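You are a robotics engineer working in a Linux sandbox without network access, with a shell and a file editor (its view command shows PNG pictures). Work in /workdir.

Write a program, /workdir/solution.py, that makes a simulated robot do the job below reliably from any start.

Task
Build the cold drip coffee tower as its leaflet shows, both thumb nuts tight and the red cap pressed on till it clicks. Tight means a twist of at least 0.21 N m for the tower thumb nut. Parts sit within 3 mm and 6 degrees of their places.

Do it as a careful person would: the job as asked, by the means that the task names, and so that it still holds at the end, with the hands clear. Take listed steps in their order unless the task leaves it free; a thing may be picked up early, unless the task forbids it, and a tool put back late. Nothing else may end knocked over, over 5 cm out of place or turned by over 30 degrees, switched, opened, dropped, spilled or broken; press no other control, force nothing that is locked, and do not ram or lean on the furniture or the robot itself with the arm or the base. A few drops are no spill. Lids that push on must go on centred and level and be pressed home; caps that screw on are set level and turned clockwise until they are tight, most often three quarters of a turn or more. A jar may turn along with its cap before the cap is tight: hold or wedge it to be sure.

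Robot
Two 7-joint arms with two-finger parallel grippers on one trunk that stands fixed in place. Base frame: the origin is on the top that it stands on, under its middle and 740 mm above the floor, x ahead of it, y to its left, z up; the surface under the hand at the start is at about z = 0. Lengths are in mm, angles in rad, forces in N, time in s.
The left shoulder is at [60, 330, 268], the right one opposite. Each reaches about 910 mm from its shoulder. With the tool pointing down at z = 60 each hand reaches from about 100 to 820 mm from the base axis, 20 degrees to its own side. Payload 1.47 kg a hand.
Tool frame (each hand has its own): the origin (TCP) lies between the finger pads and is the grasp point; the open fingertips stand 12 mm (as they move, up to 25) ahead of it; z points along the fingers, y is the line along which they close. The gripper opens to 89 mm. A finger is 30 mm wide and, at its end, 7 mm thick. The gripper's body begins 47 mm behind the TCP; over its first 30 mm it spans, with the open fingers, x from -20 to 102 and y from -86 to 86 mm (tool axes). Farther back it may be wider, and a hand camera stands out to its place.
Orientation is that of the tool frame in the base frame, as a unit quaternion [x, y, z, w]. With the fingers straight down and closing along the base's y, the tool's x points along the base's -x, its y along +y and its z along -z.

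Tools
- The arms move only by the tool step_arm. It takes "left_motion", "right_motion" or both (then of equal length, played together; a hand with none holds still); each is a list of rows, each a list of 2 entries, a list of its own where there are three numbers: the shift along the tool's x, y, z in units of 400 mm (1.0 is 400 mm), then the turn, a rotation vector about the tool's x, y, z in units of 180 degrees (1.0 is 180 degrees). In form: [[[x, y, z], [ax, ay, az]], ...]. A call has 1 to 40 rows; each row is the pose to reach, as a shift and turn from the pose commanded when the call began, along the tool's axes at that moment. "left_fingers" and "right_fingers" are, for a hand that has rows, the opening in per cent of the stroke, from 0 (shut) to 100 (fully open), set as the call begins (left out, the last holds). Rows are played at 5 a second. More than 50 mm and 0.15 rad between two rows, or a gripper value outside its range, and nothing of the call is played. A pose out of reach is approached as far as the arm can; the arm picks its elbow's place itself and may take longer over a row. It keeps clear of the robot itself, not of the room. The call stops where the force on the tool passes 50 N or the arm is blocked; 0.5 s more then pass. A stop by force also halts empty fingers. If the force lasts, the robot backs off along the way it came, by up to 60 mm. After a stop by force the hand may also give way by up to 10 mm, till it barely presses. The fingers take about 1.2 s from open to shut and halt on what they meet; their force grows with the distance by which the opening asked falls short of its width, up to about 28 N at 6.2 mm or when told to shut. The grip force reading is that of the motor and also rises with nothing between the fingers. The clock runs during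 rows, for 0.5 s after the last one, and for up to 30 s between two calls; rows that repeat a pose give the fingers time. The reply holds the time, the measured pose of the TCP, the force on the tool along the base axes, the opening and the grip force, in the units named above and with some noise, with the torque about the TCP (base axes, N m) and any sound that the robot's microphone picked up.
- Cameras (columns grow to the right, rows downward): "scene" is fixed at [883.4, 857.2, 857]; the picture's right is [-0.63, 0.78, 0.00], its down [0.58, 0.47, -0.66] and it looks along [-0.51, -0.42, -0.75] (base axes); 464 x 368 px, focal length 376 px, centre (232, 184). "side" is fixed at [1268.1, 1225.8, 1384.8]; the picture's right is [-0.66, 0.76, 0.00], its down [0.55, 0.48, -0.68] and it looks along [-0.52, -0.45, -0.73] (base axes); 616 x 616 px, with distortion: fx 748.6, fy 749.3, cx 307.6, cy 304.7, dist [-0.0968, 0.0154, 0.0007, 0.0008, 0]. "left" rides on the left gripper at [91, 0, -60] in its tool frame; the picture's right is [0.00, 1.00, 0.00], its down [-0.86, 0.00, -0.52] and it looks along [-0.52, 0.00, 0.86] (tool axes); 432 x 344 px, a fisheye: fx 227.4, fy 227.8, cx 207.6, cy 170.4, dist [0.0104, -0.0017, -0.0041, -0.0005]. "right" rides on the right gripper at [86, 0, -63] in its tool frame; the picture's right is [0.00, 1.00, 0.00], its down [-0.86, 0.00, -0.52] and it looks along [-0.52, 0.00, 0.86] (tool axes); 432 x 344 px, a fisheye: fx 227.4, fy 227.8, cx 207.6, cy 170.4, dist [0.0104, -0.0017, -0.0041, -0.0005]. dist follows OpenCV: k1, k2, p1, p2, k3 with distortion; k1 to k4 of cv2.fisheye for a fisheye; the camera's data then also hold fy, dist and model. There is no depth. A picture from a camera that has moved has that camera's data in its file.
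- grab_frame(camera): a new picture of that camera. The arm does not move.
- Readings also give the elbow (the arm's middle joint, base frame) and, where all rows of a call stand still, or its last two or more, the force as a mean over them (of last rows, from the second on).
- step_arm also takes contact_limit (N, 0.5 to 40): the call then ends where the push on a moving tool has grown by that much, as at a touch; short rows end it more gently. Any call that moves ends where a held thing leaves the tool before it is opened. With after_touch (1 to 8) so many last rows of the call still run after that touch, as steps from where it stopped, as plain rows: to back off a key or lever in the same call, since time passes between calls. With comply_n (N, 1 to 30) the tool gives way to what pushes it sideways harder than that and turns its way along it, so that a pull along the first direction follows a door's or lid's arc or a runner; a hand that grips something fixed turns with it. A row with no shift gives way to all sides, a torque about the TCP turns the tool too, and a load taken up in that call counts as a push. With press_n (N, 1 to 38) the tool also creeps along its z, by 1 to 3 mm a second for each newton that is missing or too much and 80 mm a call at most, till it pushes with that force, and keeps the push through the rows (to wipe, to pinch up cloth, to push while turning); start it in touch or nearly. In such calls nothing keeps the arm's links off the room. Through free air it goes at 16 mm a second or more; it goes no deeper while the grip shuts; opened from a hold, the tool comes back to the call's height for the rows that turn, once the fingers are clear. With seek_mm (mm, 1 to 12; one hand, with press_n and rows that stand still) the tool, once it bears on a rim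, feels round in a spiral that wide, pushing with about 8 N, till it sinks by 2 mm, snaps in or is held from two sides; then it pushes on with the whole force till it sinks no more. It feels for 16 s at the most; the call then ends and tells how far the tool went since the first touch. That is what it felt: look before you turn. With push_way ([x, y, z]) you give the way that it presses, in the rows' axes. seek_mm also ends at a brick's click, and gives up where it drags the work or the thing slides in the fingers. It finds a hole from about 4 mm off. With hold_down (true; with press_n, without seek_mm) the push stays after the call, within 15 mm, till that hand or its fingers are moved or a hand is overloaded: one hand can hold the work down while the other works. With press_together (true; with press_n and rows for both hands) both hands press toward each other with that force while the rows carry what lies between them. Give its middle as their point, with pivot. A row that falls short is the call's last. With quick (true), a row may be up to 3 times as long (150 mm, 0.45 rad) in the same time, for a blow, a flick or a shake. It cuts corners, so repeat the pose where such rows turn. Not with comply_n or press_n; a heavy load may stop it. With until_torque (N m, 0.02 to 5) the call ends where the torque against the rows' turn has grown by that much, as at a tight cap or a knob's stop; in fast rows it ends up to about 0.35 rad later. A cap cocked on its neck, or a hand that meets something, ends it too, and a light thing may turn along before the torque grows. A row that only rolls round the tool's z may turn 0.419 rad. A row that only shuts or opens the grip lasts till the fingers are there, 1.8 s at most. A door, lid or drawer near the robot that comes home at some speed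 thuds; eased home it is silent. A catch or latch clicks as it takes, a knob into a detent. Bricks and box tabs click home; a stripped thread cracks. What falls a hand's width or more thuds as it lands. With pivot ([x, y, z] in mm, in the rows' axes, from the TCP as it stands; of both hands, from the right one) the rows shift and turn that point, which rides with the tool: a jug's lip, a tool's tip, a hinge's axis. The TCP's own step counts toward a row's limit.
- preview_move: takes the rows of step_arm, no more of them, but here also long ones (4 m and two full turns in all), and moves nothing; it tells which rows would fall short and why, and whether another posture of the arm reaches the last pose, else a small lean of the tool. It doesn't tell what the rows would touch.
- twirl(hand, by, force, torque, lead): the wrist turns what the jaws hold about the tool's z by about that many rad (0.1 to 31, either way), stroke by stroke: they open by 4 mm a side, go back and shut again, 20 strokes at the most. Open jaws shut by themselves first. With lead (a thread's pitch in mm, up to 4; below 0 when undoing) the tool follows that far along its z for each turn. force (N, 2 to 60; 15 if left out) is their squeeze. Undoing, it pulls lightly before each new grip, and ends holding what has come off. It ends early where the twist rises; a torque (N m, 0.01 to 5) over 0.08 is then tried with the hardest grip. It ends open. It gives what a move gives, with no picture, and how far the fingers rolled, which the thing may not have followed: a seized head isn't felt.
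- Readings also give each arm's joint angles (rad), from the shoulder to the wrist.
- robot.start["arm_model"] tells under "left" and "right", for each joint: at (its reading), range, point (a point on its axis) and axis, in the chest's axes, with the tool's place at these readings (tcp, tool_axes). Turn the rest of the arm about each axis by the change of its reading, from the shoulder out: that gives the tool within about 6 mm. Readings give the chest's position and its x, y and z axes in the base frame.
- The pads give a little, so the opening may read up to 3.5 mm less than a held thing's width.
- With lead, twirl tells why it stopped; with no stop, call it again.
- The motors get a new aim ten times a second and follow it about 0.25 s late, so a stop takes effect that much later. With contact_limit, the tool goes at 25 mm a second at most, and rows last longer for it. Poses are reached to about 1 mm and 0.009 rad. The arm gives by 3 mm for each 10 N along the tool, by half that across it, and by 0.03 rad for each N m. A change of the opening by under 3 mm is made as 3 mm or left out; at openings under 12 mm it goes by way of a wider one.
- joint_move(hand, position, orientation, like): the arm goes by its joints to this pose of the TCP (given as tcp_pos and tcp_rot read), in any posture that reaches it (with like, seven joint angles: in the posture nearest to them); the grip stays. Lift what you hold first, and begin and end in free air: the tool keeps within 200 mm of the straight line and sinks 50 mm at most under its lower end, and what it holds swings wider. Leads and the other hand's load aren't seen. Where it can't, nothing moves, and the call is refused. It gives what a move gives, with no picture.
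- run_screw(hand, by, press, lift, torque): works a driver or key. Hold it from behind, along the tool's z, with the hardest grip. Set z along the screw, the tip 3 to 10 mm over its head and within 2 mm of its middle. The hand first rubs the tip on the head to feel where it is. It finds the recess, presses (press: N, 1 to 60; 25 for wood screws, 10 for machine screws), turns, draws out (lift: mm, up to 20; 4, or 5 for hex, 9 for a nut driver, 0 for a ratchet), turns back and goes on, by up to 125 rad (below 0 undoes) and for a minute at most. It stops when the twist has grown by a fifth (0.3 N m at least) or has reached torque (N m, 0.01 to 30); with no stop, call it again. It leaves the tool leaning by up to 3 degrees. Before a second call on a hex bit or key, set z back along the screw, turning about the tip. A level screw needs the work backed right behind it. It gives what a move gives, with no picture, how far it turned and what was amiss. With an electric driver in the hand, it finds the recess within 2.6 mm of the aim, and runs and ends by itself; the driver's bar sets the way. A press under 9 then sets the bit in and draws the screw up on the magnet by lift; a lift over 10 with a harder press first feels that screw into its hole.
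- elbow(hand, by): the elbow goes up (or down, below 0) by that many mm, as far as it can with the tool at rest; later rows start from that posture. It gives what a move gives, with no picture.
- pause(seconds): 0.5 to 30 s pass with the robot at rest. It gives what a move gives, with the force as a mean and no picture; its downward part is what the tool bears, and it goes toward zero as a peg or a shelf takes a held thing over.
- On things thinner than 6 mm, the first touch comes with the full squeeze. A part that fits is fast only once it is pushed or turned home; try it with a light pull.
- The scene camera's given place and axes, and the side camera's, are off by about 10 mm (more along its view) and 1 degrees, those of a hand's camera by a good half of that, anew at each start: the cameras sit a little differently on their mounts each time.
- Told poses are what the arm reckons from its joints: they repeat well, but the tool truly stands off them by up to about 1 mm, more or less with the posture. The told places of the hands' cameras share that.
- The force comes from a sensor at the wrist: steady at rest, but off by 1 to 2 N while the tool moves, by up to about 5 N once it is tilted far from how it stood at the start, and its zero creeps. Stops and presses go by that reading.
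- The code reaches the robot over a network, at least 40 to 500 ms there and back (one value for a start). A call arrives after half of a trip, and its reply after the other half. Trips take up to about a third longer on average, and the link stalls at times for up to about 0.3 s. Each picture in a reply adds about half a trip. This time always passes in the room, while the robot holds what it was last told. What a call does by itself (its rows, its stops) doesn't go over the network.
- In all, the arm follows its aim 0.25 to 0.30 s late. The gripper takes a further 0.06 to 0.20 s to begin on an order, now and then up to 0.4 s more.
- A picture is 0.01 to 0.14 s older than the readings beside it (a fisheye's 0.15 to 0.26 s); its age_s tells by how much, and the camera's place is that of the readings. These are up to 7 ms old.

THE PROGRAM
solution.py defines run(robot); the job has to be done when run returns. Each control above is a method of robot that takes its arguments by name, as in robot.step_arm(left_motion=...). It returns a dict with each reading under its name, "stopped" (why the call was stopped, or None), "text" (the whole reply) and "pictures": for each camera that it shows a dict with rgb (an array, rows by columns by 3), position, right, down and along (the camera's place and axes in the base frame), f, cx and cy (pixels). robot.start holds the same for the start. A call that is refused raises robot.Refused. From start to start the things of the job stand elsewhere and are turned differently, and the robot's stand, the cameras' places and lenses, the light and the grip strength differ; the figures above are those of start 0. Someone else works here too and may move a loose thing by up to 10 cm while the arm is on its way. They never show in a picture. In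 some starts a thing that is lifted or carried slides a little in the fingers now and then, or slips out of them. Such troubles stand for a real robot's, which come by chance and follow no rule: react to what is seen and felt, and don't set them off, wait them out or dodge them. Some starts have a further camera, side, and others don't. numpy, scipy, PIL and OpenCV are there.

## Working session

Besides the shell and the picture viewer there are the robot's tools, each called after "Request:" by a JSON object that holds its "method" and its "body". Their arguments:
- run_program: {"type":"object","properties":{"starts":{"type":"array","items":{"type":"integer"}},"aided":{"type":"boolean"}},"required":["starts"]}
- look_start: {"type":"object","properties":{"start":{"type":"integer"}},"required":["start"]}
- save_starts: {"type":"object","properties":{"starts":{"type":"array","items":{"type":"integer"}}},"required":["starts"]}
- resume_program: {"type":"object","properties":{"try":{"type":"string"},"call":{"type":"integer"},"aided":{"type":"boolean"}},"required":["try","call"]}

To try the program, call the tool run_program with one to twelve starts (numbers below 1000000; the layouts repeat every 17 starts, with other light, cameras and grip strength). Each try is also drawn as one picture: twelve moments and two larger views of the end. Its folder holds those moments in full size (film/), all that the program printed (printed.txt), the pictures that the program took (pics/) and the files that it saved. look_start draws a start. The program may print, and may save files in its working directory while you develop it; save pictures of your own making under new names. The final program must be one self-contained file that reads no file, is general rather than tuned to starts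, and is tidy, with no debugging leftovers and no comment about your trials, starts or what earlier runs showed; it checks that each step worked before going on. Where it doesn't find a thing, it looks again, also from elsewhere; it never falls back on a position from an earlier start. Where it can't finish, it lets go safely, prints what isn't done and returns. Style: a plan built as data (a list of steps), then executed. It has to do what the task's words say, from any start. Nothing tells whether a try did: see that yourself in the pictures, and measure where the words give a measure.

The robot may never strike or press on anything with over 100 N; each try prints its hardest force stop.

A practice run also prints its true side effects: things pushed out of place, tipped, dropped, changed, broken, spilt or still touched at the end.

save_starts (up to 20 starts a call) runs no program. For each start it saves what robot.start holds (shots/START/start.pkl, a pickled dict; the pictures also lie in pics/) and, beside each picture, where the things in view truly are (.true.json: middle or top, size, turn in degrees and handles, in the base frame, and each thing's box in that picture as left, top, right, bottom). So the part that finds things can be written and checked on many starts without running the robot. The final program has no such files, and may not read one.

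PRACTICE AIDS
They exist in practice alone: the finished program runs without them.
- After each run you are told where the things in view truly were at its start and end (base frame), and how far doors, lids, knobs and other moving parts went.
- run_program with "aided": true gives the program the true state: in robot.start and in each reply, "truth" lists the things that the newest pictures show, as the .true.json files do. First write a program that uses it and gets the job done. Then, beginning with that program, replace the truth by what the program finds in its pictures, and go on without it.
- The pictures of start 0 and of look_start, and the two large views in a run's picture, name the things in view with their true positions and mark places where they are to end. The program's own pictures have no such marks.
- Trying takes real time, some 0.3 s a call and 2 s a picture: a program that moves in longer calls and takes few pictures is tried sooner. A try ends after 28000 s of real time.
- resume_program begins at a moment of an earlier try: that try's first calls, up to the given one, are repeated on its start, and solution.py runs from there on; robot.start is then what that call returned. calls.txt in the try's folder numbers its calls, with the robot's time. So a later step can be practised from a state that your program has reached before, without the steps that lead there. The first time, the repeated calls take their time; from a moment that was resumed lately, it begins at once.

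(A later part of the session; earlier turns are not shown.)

Request:
{"method": "run_program", "body": {"starts": [387,388,389,390,391,392,393,394,395,396,397,398]}}

```text
start 387: the program ran to its end; ended at 957 s after 517 calls; force stops 0; side effects: none; picture: runs/073_start387/film.png
truly, at the start (base frame, mm): drip tower base middle [406.0, 297.0, 106.0], turned -90.0 degrees; amber carafe middle [394.0, -118.0, 33.0], turned 157.0 degrees; tower shelf middle [195.0, 49.0, 6.0], turned -116.0 degrees; white filter cup middle [476.0, 131.0, 27.0], turned 8.0 degrees; stemmed sieve middle [340.0, -36.0, 32.0], turned 46.0 degrees; black drip spreader middle [466.0, -5.0, 8.0], turned -61.0 degrees; brass post sleeve middle [288.0, 254.0, 33.0], turned 56.0 degrees; brass post sleeve middle [404.0, 558.0, 33.0], turned 24.0 degrees; tower shelf middle [285.0, 672.0, 6.0], turned -112.0 degrees; clear water jar middle [222.0, 339.0, 34.0], turned -114.0 degrees; drip valve middle [506.0, 464.0, 44.0], turned -89.0 degrees; wooden jar lid middle [289.0, 496.0, 8.0], turned -56.0 degrees; tower thumb nut middle [506.0, 283.0, 8.0], turned -123.0 degrees; tower thumb nut middle [466.0, 613.0, 8.0], turned 132.0 degrees; red valve cap middle [441.0, 691.0, 8.0], turned -74.0 degrees; cold drip tower leaflet middle [43.0, 659.0, 133.0], turned 91.0 degrees
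truly, at the end (base frame, mm): drip tower base middle [406.0, 297.0, 106.0], turned -90.0 degrees; amber carafe middle [407.0, 297.0, 53.0], turned -158.0 degrees; tower shelf middle [405.0, 297.0, 112.0], turned -91.0 degrees; white filter cup middle [406.0, 297.0, 119.0], turned 68.0 degrees; stemmed sieve middle [406.0, 297.0, 128.0], turned 121.0 degrees; black drip spreader middle [406.0, 297.0, 147.0], turned -31.0 degrees; brass post sleeve middle [405.0, 227.0, 151.0], turned 83.0 degrees; brass post sleeve middle [406.0, 367.0, 151.0], turned -8.0 degrees; tower shelf middle [406.0, 297.0, 190.0], turned -91.0 degrees; clear water jar middle [406.0, 297.0, 212.0], turned -114.0 degrees; drip valve middle [407.0, 297.0, 226.0], turned -151.0 degrees; wooden jar lid middle [406.0, 297.0, 248.0], turned -106.0 degrees; tower thumb nut middle [405.0, 227.0, 203.0], turned -70.0 degrees; tower thumb nut middle [406.0, 367.0, 203.0], turned 95.0 degrees; red valve cap middle [407.0, 297.0, 270.0], turned -120.0 degrees; cold drip tower leaflet middle [43.0, 659.0, 133.0], turned 91.0 degrees
The tower is built.

start 388: the program ran to its end; ended at 1131 s after 573 calls; force stops 0; side effects: none; picture: runs/073_start388/film.png
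truly, at the start (base frame, mm): drip tower base middle [286.0, 296.0, 106.0], turned 17.0 degrees; amber carafe middle [479.0, 339.0, 33.0], turned -106.0 degrees; tower shelf middle [257.0, 147.0, 6.0], turned -6.0 degrees; white filter cup middle [410.0, 98.0, 27.0], turned 175.0 degrees; stemmed sieve middle [321.0, -17.0, 32.0], turned -93.0 degrees; black drip spreader middle [350.0, -139.0, 8.0], turned 124.0 degrees; brass post sleeve middle [472.0, 595.0, 33.0], turned 78.0 degrees; brass post sleeve middle [358.0, 711.0, 33.0], turned -62.0 degrees; tower shelf middle [211.0, 601.0, 6.0], turned 88.0 degrees; clear water jar middle [514.0, 213.0, 34.0], turned -66.0 degrees; drip valve middle [281.0, 464.0, 44.0], turned 55.0 degrees; wooden jar lid middle [393.0, 631.0, 8.0], turned 138.0 degrees; tower thumb nut middle [205.0, 9.0, 8.0], turned 17.0 degrees; tower thumb nut middle [521.0, 518.0, 8.0], turned -125.0 degrees; red valve cap middle [440.0, 442.0, 8.0], turned -27.0 degrees; cold drip tower leaflet middle [31.0, 684.0, 133.0], turned 89.0 degrees
truly, at the end (base frame, mm): drip tower base middle [286.0, 296.0, 106.0], turned 17.0 degrees; amber carafe middle [286.0, 295.0, 53.0], turned -105.0 degrees; tower shelf middle [286.0, 295.0, 112.0], turned 16.0 degrees; white filter cup middle [286.0, 295.0, 119.0], turned 160.0 degrees; stemmed sieve middle [287.0, 295.0, 128.0], turned -77.0 degrees; black drip spreader middle [287.0, 295.0, 147.0], turned 141.0 degrees; brass post sleeve middle [219.0, 275.0, 151.0], turned 137.0 degrees; brass post sleeve middle [353.0, 316.0, 151.0], turned -134.0 degrees; tower shelf middle [287.0, 296.0, 190.0], turned 17.0 degrees; clear water jar middle [286.0, 296.0, 212.0], turned -124.0 degrees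; drip valve middle [287.0, 295.0, 226.0], turned 40.0 degrees; wooden jar lid middle [286.0, 296.0, 248.0], turned 49.0 degrees; tower thumb nut middle [219.0, 275.0, 203.0], turned 73.0 degrees; tower thumb nut middle [353.0, 316.0, 203.0], turned -156.0 degrees; red valve cap middle [287.0, 295.0, 270.0], turned -85.0 degrees; cold drip tower leaflet middle [31.0, 684.0, 133.0], turned 89.0 degrees
The tower is built.

start 389: the program ran to its end; ended at 1216 s after 662 calls; force stops 0; side effects: none; picture: runs/073_start389/film.png
truly, at the start (base frame, mm): drip tower base middle [291.0, 283.0, 106.0], turned -12.0 degrees; amber carafe middle [539.0, 377.0, 33.0], turned 75.0 degrees; tower shelf middle [147.0, 19.0, 6.0], turned 96.0 degrees; white filter cup middle [493.0, 6.0, 27.0], turned 150.0 degrees; stemmed sieve middle [466.0, 292.0, 32.0], turned 15.0 degrees; black drip spreader middle [371.0, 147.0, 8.0], turned -18.0 degrees; brass post sleeve middle [366.0, 498.0, 33.0], turned -133.0 degrees; brass post sleeve middle [481.0, 456.0, 33.0], turned 109.0 degrees; tower shelf middle [227.0, 493.0, 6.0], turned -100.0 degrees; clear water jar middle [464.0, 522.0, 34.0], turned 172.0 degrees; drip valve middle [400.0, 708.0, 44.0], turned 127.0 degrees; wooden jar lid middle [493.0, 648.0, 8.0], turned 44.0 degrees; tower thumb nut middle [330.0, 53.0, 8.0], turned 23.0 degrees; tower thumb nut middle [334.0, 589.0, 8.0], turned 139.0 degrees; red valve cap middle [317.0, 393.0, 8.0], turned 115.0 degrees
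truly, at the end (base frame, mm): drip tower base middle [291.0, 283.0, 106.0], turned -12.0 degrees; amber carafe middle [291.0, 284.0, 53.0], turned 18.0 degrees; tower shelf middle [291.0, 283.0, 190.0], turned -13.0 degrees; white filter cup middle [291.0, 283.0, 119.0], turned -43.0 degrees; stemmed sieve middle [291.0, 284.0, 128.0], turned -12.0 degrees; black drip spreader middle [292.0, 283.0, 147.0], turned -16.0 degrees; brass post sleeve middle [360.0, 269.0, 151.0], turned 174.0 degrees; brass post sleeve middle [223.0, 298.0, 151.0], turned 52.0 degrees; tower shelf middle [291.0, 283.0, 112.0], turned 167.0 degrees; clear water jar middle [292.0, 283.0, 212.0], turned 85.0 degrees; drip valve middle [292.0, 282.0, 226.0], turned 39.0 degrees; wooden jar lid middle [292.0, 283.0, 248.0], turned -29.0 degrees; tower thumb nut middle [360.0, 268.0, 203.0], turned 52.0 degrees; tower thumb nut middle [223.0, 298.0, 203.0], turned 33.0 degrees; red valve cap middle [292.0, 282.0, 270.0], turned 73.0 degrees
set the cup: the cup slipped out of the fingers
The tower is built.

start 390: the program ran to its end; ended at 1222 s after 630 calls; force stops 0; side effects: none; picture: runs/073_start390/film.png
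truly, at the start (base frame, mm): drip tower base middle [244.0, 301.0, 106.0], turned -80.0 degrees; amber carafe middle [494.0, 345.0, 33.0], turned -90.0 degrees; tower shelf middle [218.0, 19.0, 6.0], turned -110.0 degrees; white filter cup middle [425.0, 207.0, 27.0], turned 38.0 degrees; stemmed sieve middle [455.0, 100.0, 32.0], turned -122.0 degrees; black drip spreader middle [346.0, 99.0, 8.0], turned 26.0 degrees; brass post sleeve middle [540.0, 68.0, 33.0], turned 136.0 degrees; brass post sleeve middle [505.0, 545.0, 33.0], turned 56.0 degrees; tower shelf middle [346.0, 713.0, 6.0], turned 130.0 degrees; clear water jar middle [413.0, 545.0, 34.0], turned 94.0 degrees; drip valve middle [322.0, 515.0, 44.0], turned 117.0 degrees; wooden jar lid middle [415.0, 309.0, 8.0], turned -168.0 degrees; tower thumb nut middle [513.0, 265.0, 8.0], turned 77.0 degrees; tower thumb nut middle [387.0, 427.0, 8.0], turned -83.0 degrees; red valve cap middle [522.0, 433.0, 8.0], turned 19.0 degrees; cold drip tower leaflet middle [27.0, 636.0, 133.0], turned 88.0 degrees
truly, at the end (base frame, mm): drip tower base middle [245.0, 301.0, 106.0], turned -80.0 degrees; amber carafe middle [245.0, 302.0, 53.0], turned -80.0 degrees; tower shelf middle [245.0, 302.0, 112.0], turned -81.0 degrees; white filter cup middle [245.0, 302.0, 119.0], turned 78.0 degrees; stemmed sieve middle [245.0, 302.0, 128.0], turned -142.0 degrees; black drip spreader middle [245.0, 302.0, 147.0], turned 80.0 degrees; brass post sleeve middle [233.0, 371.0, 151.0], turned 167.0 degrees; brass post sleeve middle [257.0, 233.0, 151.0], turned 128.0 degrees; tower shelf middle [244.0, 302.0, 190.0], turned 99.0 degrees; clear water jar middle [245.0, 301.0, 212.0], turned 58.0 degrees; drip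 valve middle [245.0, 301.0, 226.0], turned 82.0 degrees; wooden jar lid middle [245.0, 301.0, 248.0], turned -68.0 degrees; tower thumb nut middle [233.0, 370.0, 203.0], turned 114.0 degrees; tower thumb nut middle [257.0, 233.0, 203.0], turned -108.0 degrees; red valve cap middle [245.0, 301.0, 270.0], turned 104.0 degrees
The tower is built.

start 391: the program ran to its end; ended at 1063 s after 613 calls; force stops 0; side effects: none; picture: runs/073_start391/film.png
truly, at the start (base frame, mm): drip tower base middle [332.0, 394.0, 106.0], turned 113.0 degrees; amber carafe middle [526.0, 121.0, 33.0], turned -77.0 degrees; tower shelf middle [122.0, 128.0, 6.0], turned -69.0 degrees; white filter cup middle [356.0, 179.0, 27.0], turned -52.0 degrees; stemmed sieve middle [410.0, 70.0, 32.0], turned 134.0 degrees; black drip spreader middle [474.0, -14.0, 8.0], turned 166.0 degrees; brass post sleeve middle [485.0, 339.0, 33.0], turned -158.0 degrees; brass post sleeve middle [469.0, 421.0, 33.0], turned 81.0 degrees; tower shelf middle [308.0, 728.0, 6.0], turned -123.0 degrees; clear water jar middle [475.0, 244.0, 34.0], turned 179.0 degrees; drip valve middle [488.0, 466.0, 44.0], turned 81.0 degrees; wooden jar lid middle [425.0, 576.0, 8.0], turned -65.0 degrees; tower thumb nut middle [207.0, 317.0, 8.0], turned 106.0 degrees; tower thumb nut middle [554.0, 406.0, 8.0], turned 29.0 degrees; red valve cap middle [454.0, 715.0, 8.0], turned 127.0 degrees; cold drip tower leaflet middle [15.0, 685.0, 133.0], turned 80.0 degrees
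truly, at the end (base frame, mm): drip tower base middle [332.0, 393.0, 106.0], turned 113.0 degrees; amber carafe middle [333.0, 393.0, 53.0], turned -38.0 degrees; tower shelf middle [332.0, 393.0, 190.0], turned -68.0 degrees; white filter cup middle [332.0, 394.0, 119.0], turned -146.0 degrees; stemmed sieve middle [331.0, 394.0, 128.0], turned -144.0 degrees; black drip spreader middle [333.0, 393.0, 147.0], turned -142.0 degrees; brass post sleeve middle [305.0, 458.0, 151.0], turned -122.0 degrees; brass post sleeve middle [359.0, 329.0, 151.0], turned 75.0 degrees; tower shelf middle [332.0, 393.0, 112.0], turned -68.0 degrees; clear water jar middle [333.0, 393.0, 212.0], turned -159.0 degrees; drip valve middle [333.0, 394.0, 226.0], turned 88.0 degrees; wooden jar lid middle [333.0, 393.0, 248.0], turned -42.0 degrees; tower thumb nut middle [359.0, 329.0, 203.0], turned 92.0 degrees; tower thumb nut middle [305.0, 458.0, 203.0], turned 43.0 degrees; red valve cap middle [333.0, 394.0, 270.0], turned 106.0 degrees
set the cup: the cup slipped out of the fingers
The tower is built.

start 392: the program ran to its end; ended at 1007 s after 563 calls; force stops 0; side effects: none; picture: runs/073_start392/film.png
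truly, at the start (base frame, mm): drip tower base middle [350.0, 310.0, 106.0], turned -87.0 degrees; amber carafe middle [235.0, 379.0, 33.0], turned 177.0 degrees; tower shelf middle [289.0, 96.0, 6.0], turned 78.0 degrees; white filter cup middle [464.0, -2.0, 27.0], turned -77.0 degrees; stemmed sieve middle [375.0, -57.0, 32.0], turned 177.0 degrees; black drip spreader middle [505.0, 241.0, 8.0], turned -123.0 degrees; brass post sleeve middle [492.0, 568.0, 33.0], turned 162.0 degrees; brass post sleeve middle [385.0, 84.0, 33.0], turned 103.0 degrees; tower shelf middle [240.0, 563.0, 6.0], turned -75.0 degrees; clear water jar middle [427.0, 491.0, 34.0], turned -112.0 degrees; drip valve middle [463.0, 405.0, 44.0], turned -148.0 degrees; wooden jar lid middle [425.0, 724.0, 8.0], turned -95.0 degrees; tower thumb nut middle [162.0, 276.0, 8.0], turned -110.0 degrees; tower thumb nut middle [529.0, 425.0, 8.0], turned -178.0 degrees; red valve cap middle [395.0, 624.0, 8.0], turned 122.0 degrees
truly, at the end (base frame, mm): drip tower base middle [350.0, 310.0, 106.0], turned -87.0 degrees; amber carafe middle [350.0, 310.0, 53.0], turned 165.0 degrees; tower shelf middle [350.0, 310.0, 112.0], turned -88.0 degrees; white filter cup middle [350.0, 310.0, 119.0], turned -45.0 degrees; stemmed sieve middle [349.0, 310.0, 128.0], turned -136.0 degrees; black drip spreader middle [350.0, 310.0, 147.0], turned -90.0 degrees; brass post sleeve middle [346.0, 380.0, 151.0], turned 145.0 degrees; brass post sleeve middle [353.0, 240.0, 151.0], turned 131.0 degrees; tower shelf middle [350.0, 310.0, 190.0], turned -88.0 degrees; clear water jar middle [351.0, 309.0, 212.0], turned -139.0 degrees; drip valve middle [351.0, 309.0, 226.0], turned -160.0 degrees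; wooden jar lid middle [350.0, 309.0, 248.0], turned -153.0 degrees; tower thumb nut middle [353.0, 240.0, 203.0], turned -98.0 degrees; tower thumb nut middle [347.0, 380.0, 203.0], turned 102.0 degrees; red valve cap middle [351.0, 309.0, 270.0], turned 47.0 degrees
The tower is built.

start 393: the program ran to its end; ended at 1233 s after 629 calls; force stops 0; side effects: none; picture: runs/073_start393/film.png
truly, at the start (base frame, mm): drip tower base middle [303.0, 314.0, 106.0], turned 91.0 degrees; amber carafe middle [469.0, 355.0, 33.0], turned 87.0 degrees; tower shelf middle [509.0, 41.0, 6.0], turned 87.0 degrees; white filter cup middle [471.0, 232.0, 27.0], turned -121.0 degrees; stemmed sieve middle [169.0, 302.0, 32.0], turned 168.0 degrees; black drip spreader middle [386.0, -53.0, 8.0], turned -170.0 degrees; brass post sleeve middle [202.0, 219.0, 33.0], turned 166.0 degrees; brass post sleeve middle [206.0, 405.0, 33.0], turned -25.0 degrees; tower shelf middle [285.0, 566.0, 6.0], turned 175.0 degrees; clear water jar middle [435.0, 517.0, 34.0], turned 140.0 degrees; drip valve middle [537.0, 316.0, 44.0], turned 130.0 degrees; wooden jar lid middle [504.0, 778.0, 8.0], turned -63.0 degrees; tower thumb nut middle [413.0, 64.0, 8.0], turned -153.0 degrees; tower thumb nut middle [297.0, 706.0, 8.0], turned -56.0 degrees; red valve cap middle [373.0, 704.0, 8.0], turned -156.0 degrees; cold drip tower leaflet middle [36.0, 652.0, 133.0], turned 100.0 degrees
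truly, at the end (base frame, mm): drip tower base middle [302.0, 314.0, 106.0], turned 90.0 degrees; amber carafe middle [302.0, 314.0, 53.0], turned 102.0 degrees; tower shelf middle [302.0, 314.0, 190.0], turned 90.0 degrees; white filter cup middle [303.0, 314.0, 119.0], turned -151.0 degrees; stemmed sieve middle [302.0, 314.0, 128.0], turned 153.0 degrees; black drip spreader middle [302.0, 314.0, 147.0], turned -154.0 degrees; brass post sleeve middle [302.0, 385.0, 151.0], turned -141.0 degrees; brass post sleeve middle [302.0, 244.0, 151.0], turned -54.0 degrees; tower shelf middle [303.0, 314.0, 112.0], turned 90.0 degrees; clear water jar middle [303.0, 314.0, 212.0], turned 81.0 degrees; drip valve middle [303.0, 314.0, 226.0], turned 70.0 degrees; wooden jar lid middle [303.0, 314.0, 248.0], turned -75.0 degrees; tower thumb nut middle [302.0, 244.0, 203.0], turned -128.0 degrees; tower thumb nut middle [302.0, 384.0, 203.0], turned -125.0 degrees; red valve cap middle [303.0, 314.0, 270.0], turned -170.0 degrees; cold drip tower leaflet middle [36.0, 652.0, 133.0], turned 100.0 degrees
set the shelf: the shelf is not where it was
The tower is built.

start 394: the program ran to its end; ended at 1196 s after 661 calls; force stops 0; side effects: none; picture: runs/073_start394/film.png
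truly, at the start (base frame, mm): drip tower base middle [273.0, 327.0, 106.0], turned -75.0 degrees; amber carafe middle [255.0, 32.0, 33.0], turned -116.0 degrees; tower shelf middle [128.0, 131.0, 6.0], turned -178.0 degrees; white filter cup middle [101.0, -48.0, 27.0], turned -142.0 degrees; stemmed sieve middle [190.0, -66.0, 32.0], turned -8.0 degrees; black drip spreader middle [407.0, -37.0, 8.0], turned 167.0 degrees; brass post sleeve middle [338.0, -109.0, 33.0], turned 160.0 degrees; brass post sleeve middle [403.0, 138.0, 33.0], turned 127.0 degrees; tower shelf middle [512.0, 213.0, 6.0], turned 60.0 degrees; clear water jar middle [705.0, 365.0, 34.0], turned -87.0 degrees; drip valve middle [771.0, 407.0, 44.0], turned 118.0 degrees; wooden jar lid middle [669.0, 574.0, 8.0], turned -128.0 degrees; tower thumb nut middle [432.0, 50.0, 8.0], turned -110.0 degrees; tower thumb nut middle [472.0, 424.0, 8.0], turned 31.0 degrees; red valve cap middle [583.0, 137.0, 8.0], turned -73.0 degrees; cold drip tower leaflet middle [421.0, 658.0, 133.0], turned 44.0 degrees
truly, at the end (base frame, mm): drip tower base middle [273.0, 327.0, 106.0], turned -75.0 degrees; amber carafe middle [273.0, 327.0, 53.0], turned -13.0 degrees; tower shelf middle [272.0, 327.0, 112.0], turned -75.0 degrees; white filter cup middle [272.0, 327.0, 119.0], turned -37.0 degrees; stemmed sieve middle [272.0, 327.0, 128.0], turned 82.0 degrees; black drip spreader middle [273.0, 327.0, 147.0], turned -117.0 degrees; brass post sleeve middle [254.0, 394.0, 151.0], turned -110.0 degrees; brass post sleeve middle [291.0, 260.0, 151.0], turned 173.0 degrees; tower shelf middle [272.0, 327.0, 190.0], turned 105.0 degrees; clear water jar middle [272.0, 326.0, 212.0], turned -73.0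 degrees; drip valve middle [273.0, 326.0, 226.0], turned -107.0 degrees; wooden jar lid middle [272.0, 325.0, 248.0], turned -128.0 degrees; tower thumb nut middle [255.0, 395.0, 203.0], turned -33.0 degrees; tower thumb nut middle [291.0, 259.0, 203.0], turned -6.0 degrees; red valve cap middle [273.0, 326.0, 270.0], turned -27.0 degrees; cold drip tower leaflet middle [421.0, 658.0, 133.0], turned 44.0 degrees
set the carafe: the carafe is not where it was
The tower is built.

start 395: the program ran to its end; ended at 1191 s after 627 calls; force stops 0; side effects: none; picture: runs/073_start395/film.png
truly, at the start (base frame, mm): drip tower base middle [263.0, 292.0, 106.0], turned -156.0 degrees; amber carafe middle [213.0, 444.0, 33.0], turned -164.0 degrees; tower shelf middle [123.0, 122.0, 6.0], turned -173.0 degrees; white filter cup middle [284.0, 37.0, 27.0], turned -81.0 degrees; stemmed sieve middle [450.0, 364.0, 32.0], turned -34.0 degrees; black drip spreader middle [411.0, 60.0, 8.0], turned -88.0 degrees; brass post sleeve middle [494.0, 526.0, 33.0], turned 75.0 degrees; brass post sleeve middle [481.0, 634.0, 33.0], turned -55.0 degrees; tower shelf middle [328.0, 595.0, 6.0], turned -5.0 degrees; clear water jar middle [486.0, 211.0, 34.0], turned -164.0 degrees; drip valve middle [261.0, 714.0, 44.0], turned 40.0 degrees; wooden jar lid middle [521.0, 753.0, 8.0], turned -156.0 degrees; tower thumb nut middle [332.0, 152.0, 8.0], turned 179.0 degrees; tower thumb nut middle [517.0, 466.0, 8.0], turned 147.0 degrees; red valve cap middle [265.0, 520.0, 8.0], turned 141.0 degrees; cold drip tower leaflet middle [58.0, 730.0, 133.0], turned 95.0 degrees
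truly, at the end (base frame, mm): drip tower base middle [263.0, 292.0, 106.0], turned -156.0 degrees; amber carafe middle [263.0, 292.0, 53.0], turned 174.0 degrees; tower shelf middle [263.0, 292.0, 112.0], turned -156.0 degrees; white filter cup middle [262.0, 292.0, 119.0], turned -72.0 degrees; stemmed sieve middle [262.0, 293.0, 128.0], turned -85.0 degrees; black drip spreader middle [263.0, 293.0, 147.0], turned -65.0 degrees; brass post sleeve middle [199.0, 264.0, 151.0], turned 2.0 degrees; brass post sleeve middle [327.0, 321.0, 151.0], turned -94.0 degrees; tower shelf middle [262.0, 293.0, 190.0], turned -156.0 degrees; clear water jar middle [263.0, 293.0, 212.0], turned -170.0 degrees; drip valve middle [263.0, 293.0, 226.0], turned -42.0 degrees; wooden jar lid middle [262.0, 293.0, 248.0], turned 123.0 degrees; tower thumb nut middle [199.0, 264.0, 203.0], turned -177.0 degrees; tower thumb nut middle [326.0, 321.0, 203.0], turned 121.0 degrees; red valve cap middle [263.0, 293.0, 270.0], turned 59.0 degrees; cold drip tower leaflet middle [58.0, 730.0, 133.0], turned 95.0 degrees
set the shelf: there is no free path for the left arm
The tower is built.

start 396: the program ran to its end; ended at 1199 s after 583 calls; force stops 0; side effects: none; picture: runs/073_start396/film.png
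truly, at the start (base frame, mm): drip tower base middle [313.0, 115.0, 106.0], turned -175.0 degrees; amber carafe middle [364.0, 0.0, 33.0], turned 177.0 degrees; tower shelf middle [217.0, -191.0, 6.0], turned -93.0 degrees; white filter cup middle [138.0, -46.0, 27.0], turned 96.0 degrees; stemmed sieve middle [330.0, -94.0, 32.0], turned 165.0 degrees; black drip spreader middle [333.0, -226.0, 8.0], turned 170.0 degrees; brass post sleeve middle [303.0, 316.0, 33.0], turned 77.0 degrees; brass post sleeve middle [304.0, -9.0, 33.0], turned 171.0 degrees; tower shelf middle [245.0, 461.0, 6.0], turned -103.0 degrees; clear water jar middle [147.0, 48.0, 34.0], turned 56.0 degrees; drip valve middle [190.0, 588.0, 44.0], turned -4.0 degrees; wooden jar lid middle [150.0, 234.0, 8.0], turned -110.0 degrees; tower thumb nut middle [312.0, -294.0, 8.0], turned -1.0 degrees; tower thumb nut middle [54.0, 181.0, 8.0], turned 123.0 degrees; red valve cap middle [375.0, 438.0, 8.0], turned 144.0 degrees
truly, at the end (base frame, mm): drip tower base middle [313.0, 116.0, 106.0], turned -175.0 degrees; amber carafe middle [313.0, 116.0, 53.0], turned -163.0 degrees; tower shelf middle [314.0, 116.0, 112.0], turned -175.0 degrees; white filter cup middle [313.0, 116.0, 119.0], turned 131.0 degrees; stemmed sieve middle [314.0, 116.0, 128.0], turned -175.0 degrees; black drip spreader middle [313.0, 116.0, 147.0], turned -140.0 degrees; brass post sleeve middle [383.0, 123.0, 151.0], turned 43.0 degrees; brass post sleeve middle [244.0, 110.0, 151.0], turned -167.0 degrees; tower shelf middle [314.0, 116.0, 190.0], turned -175.0 degrees; clear water jar middle [313.0, 116.0, 212.0], turned 92.0 degrees; drip valve middle [314.0, 115.0, 226.0], turned -104.0 degrees; wooden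 jar lid middle [313.0, 116.0, 248.0], turned 13.0 degrees; tower thumb nut middle [383.0, 122.0, 203.0], turned 28.0 degrees; tower thumb nut middle [243.0, 110.0, 203.0], turned 167.0 degrees; red valve cap middle [314.0, 115.0, 270.0], turned 90.0 degrees
set the carafe: the carafe is not where it was
The tower is built.

start 397: the program ran to its end; ended at 1235 s after 653 calls; force stops 0; side effects: none; picture: runs/073_start397/film.png
truly, at the start (base frame, mm): drip tower base middle [267.0, 394.0, 106.0], turned -9.0 degrees; amber carafe middle [379.0, 143.0, 33.0], turned 176.0 degrees; tower shelf middle [88.0, 187.0, 6.0], turned 146.0 degrees; white filter cup middle [521.0, 60.0, 27.0], turned 17.0 degrees; stemmed sieve middle [417.0, 272.0, 32.0], turned 159.0 degrees; black drip spreader middle [279.0, 180.0, 8.0], turned -4.0 degrees; brass post sleeve middle [341.0, 258.0, 33.0], turned 20.0 degrees; brass post sleeve middle [454.0, 568.0, 33.0], turned -66.0 degrees; tower shelf middle [312.0, 564.0, 6.0], turned -154.0 degrees; clear water jar middle [287.0, 707.0, 34.0], turned -104.0 degrees; drip valve middle [396.0, 752.0, 44.0], turned -170.0 degrees; wooden jar lid middle [473.0, 697.0, 8.0], turned -81.0 degrees; tower thumb nut middle [387.0, 69.0, 8.0], turned 102.0 degrees; tower thumb nut middle [439.0, 393.0, 8.0], turned -140.0 degrees; red valve cap middle [522.0, 419.0, 8.0], turned -32.0 degrees
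truly, at the end (base frame, mm): drip tower base middle [267.0, 394.0, 106.0], turned -9.0 degrees; amber carafe middle [267.0, 394.0, 53.0], turned -133.0 degrees; tower shelf middle [267.0, 394.0, 190.0], turned -9.0 degrees; white filter cup middle [267.0, 394.0, 119.0], turned 80.0 degrees; stemmed sieve middle [268.0, 394.0, 128.0], turned -150.0 degrees; black drip spreader middle [268.0, 395.0, 147.0], turned 62.0 degrees; brass post sleeve middle [337.0, 384.0, 151.0], turned 41.0 degrees; brass post sleeve middle [198.0, 405.0, 151.0], turned 92.0 degrees; tower shelf middle [267.0, 394.0, 112.0], turned -9.0 degrees; clear water jar middle [268.0, 394.0, 212.0], turned -113.0 degrees; drip valve middle [268.0, 395.0, 226.0], turned -180.0 degrees; wooden jar lid middle [268.0, 394.0, 248.0], turned -89.0 degrees; tower thumb nut middle [198.0, 405.0, 203.0], turned 175.0 degrees; tower thumb nut middle [337.0, 384.0, 203.0], turned -123.0 degrees; red valve cap middle [268.0, 395.0, 270.0], turned -10.0 degrees
set the cup: the cup is not where it was
The tower is built.

start 398: the program ran to its end; ended at 999 s after 568 calls; force stops 0; side effects: none; picture: runs/073_start398/film.png
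truly, at the start (base frame, mm): drip tower base middle [531.0, 228.0, 106.0], turned 123.0 degrees; amber carafe middle [174.0, 261.0, 33.0], turned -62.0 degrees; tower shelf middle [-17.0, 169.0, 6.0], turned 36.0 degrees; white filter cup middle [272.0, -91.0, 27.0], turned 53.0 degrees; stemmed sieve middle [299.0, 17.0, 32.0], turned 105.0 degrees; black drip spreader middle [133.0, 158.0, 8.0], turned -49.0 degrees; brass post sleeve middle [199.0, 27.0, 33.0], turned 10.0 degrees; brass post sleeve middle [635.0, 315.0, 33.0], turned -99.0 degrees; tower shelf middle [557.0, 484.0, 6.0], turned -137.0 degrees; clear water jar middle [357.0, 350.0, 34.0], turned 0.0 degrees; drip valve middle [444.0, 383.0, 44.0], turned -104.0 degrees; wooden jar lid middle [461.0, 108.0, 8.0], turned -41.0 degrees; tower thumb nut middle [311.0, 127.0, 8.0], turned 46.0 degrees; tower thumb nut middle [221.0, 82.0, 8.0], turned -8.0 degrees; red valve cap middle [693.0, 390.0, 8.0], turned -23.0 degrees; cold drip tower leaflet middle [326.0, 602.0, 133.0], turned 53.0 degrees
truly, at the end (base frame, mm): drip tower base middle [532.0, 228.0, 106.0], turned 123.0 degrees; amber carafe middle [533.0, 228.0, 53.0], turned -118.0 degrees; tower shelf middle [532.0, 227.0, 190.0], turned -57.0 degrees; white filter cup middle [533.0, 227.0, 119.0], turned 116.0 degrees; stemmed sieve middle [533.0, 228.0, 128.0], turned 152.0 degrees; black drip spreader middle [533.0, 227.0, 147.0], turned -44.0 degrees; brass post sleeve middle [493.0, 286.0, 151.0], turned 70.0 degrees; brass post sleeve middle [570.0, 169.0, 151.0], turned -112.0 degrees; tower shelf middle [532.0, 227.0, 112.0], turned -57.0 degrees; clear water jar middle [532.0, 227.0, 212.0], turned -11.0 degrees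; drip valve middle [532.0, 227.0, 226.0], turned -146.0 degrees; wooden jar lid middle [532.0, 228.0, 248.0], turned -8.0 degrees; tower thumb nut middle [570.0, 169.0, 203.0], turned 58.0 degrees; tower thumb nut middle [493.0, 286.0, 203.0], turned 41.0 degrees; red valve cap middle [532.0, 227.0, 270.0], turned -30.0 degrees; cold drip tower leaflet middle [326.0, 602.0, 133.0], turned 53.0 degrees
The tower is built.
```

```bash
cd /workdir; md5sum solution.py dev/old/final_073.py; md5sum runs/073_*/solution.py | cut -c1-8 | sort | uniq -c; diff <(sed -n '/def screw/,/return False/p;/def tighten/,/does not get tight/p;/def press/,/did not click/p' solution.py) <(sed -n '/def screw/,/return False/p;/def tighten/,/does not get tight/p;/def press/,/did not click/p' runs/057_start347/solution.py) && echo "tighten/press same as in the measured runs"
```

```text
3479382d2dac77716c9f66f09decc3cf  solution.py
3479382d2dac77716c9f66f09decc3cf  dev/old/final_073.py
     12 3479382d
tighten/press same as in the measured runs
```

View /workdir/runs/073_start389/film.png

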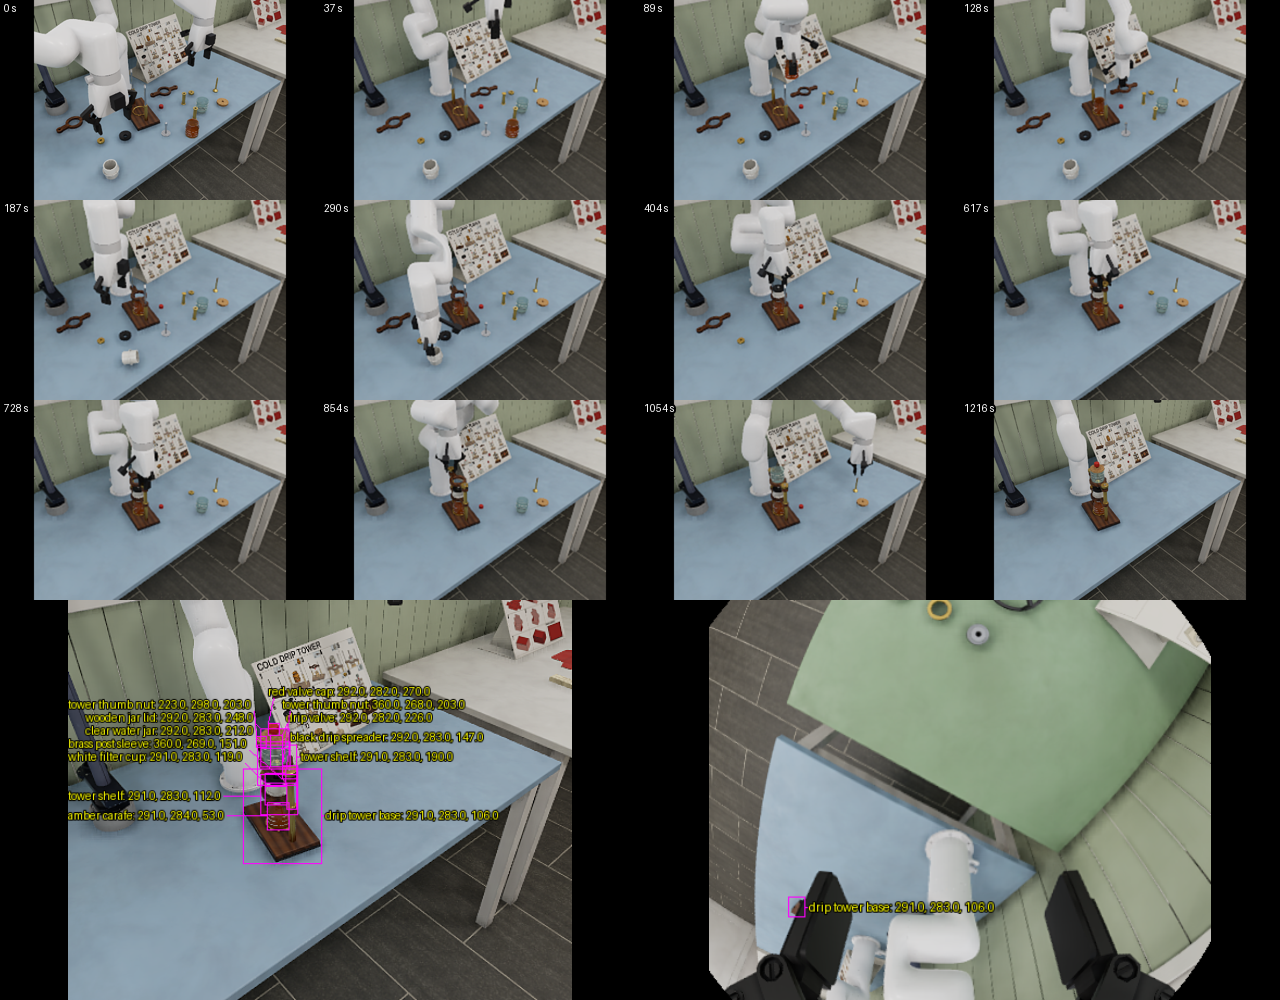

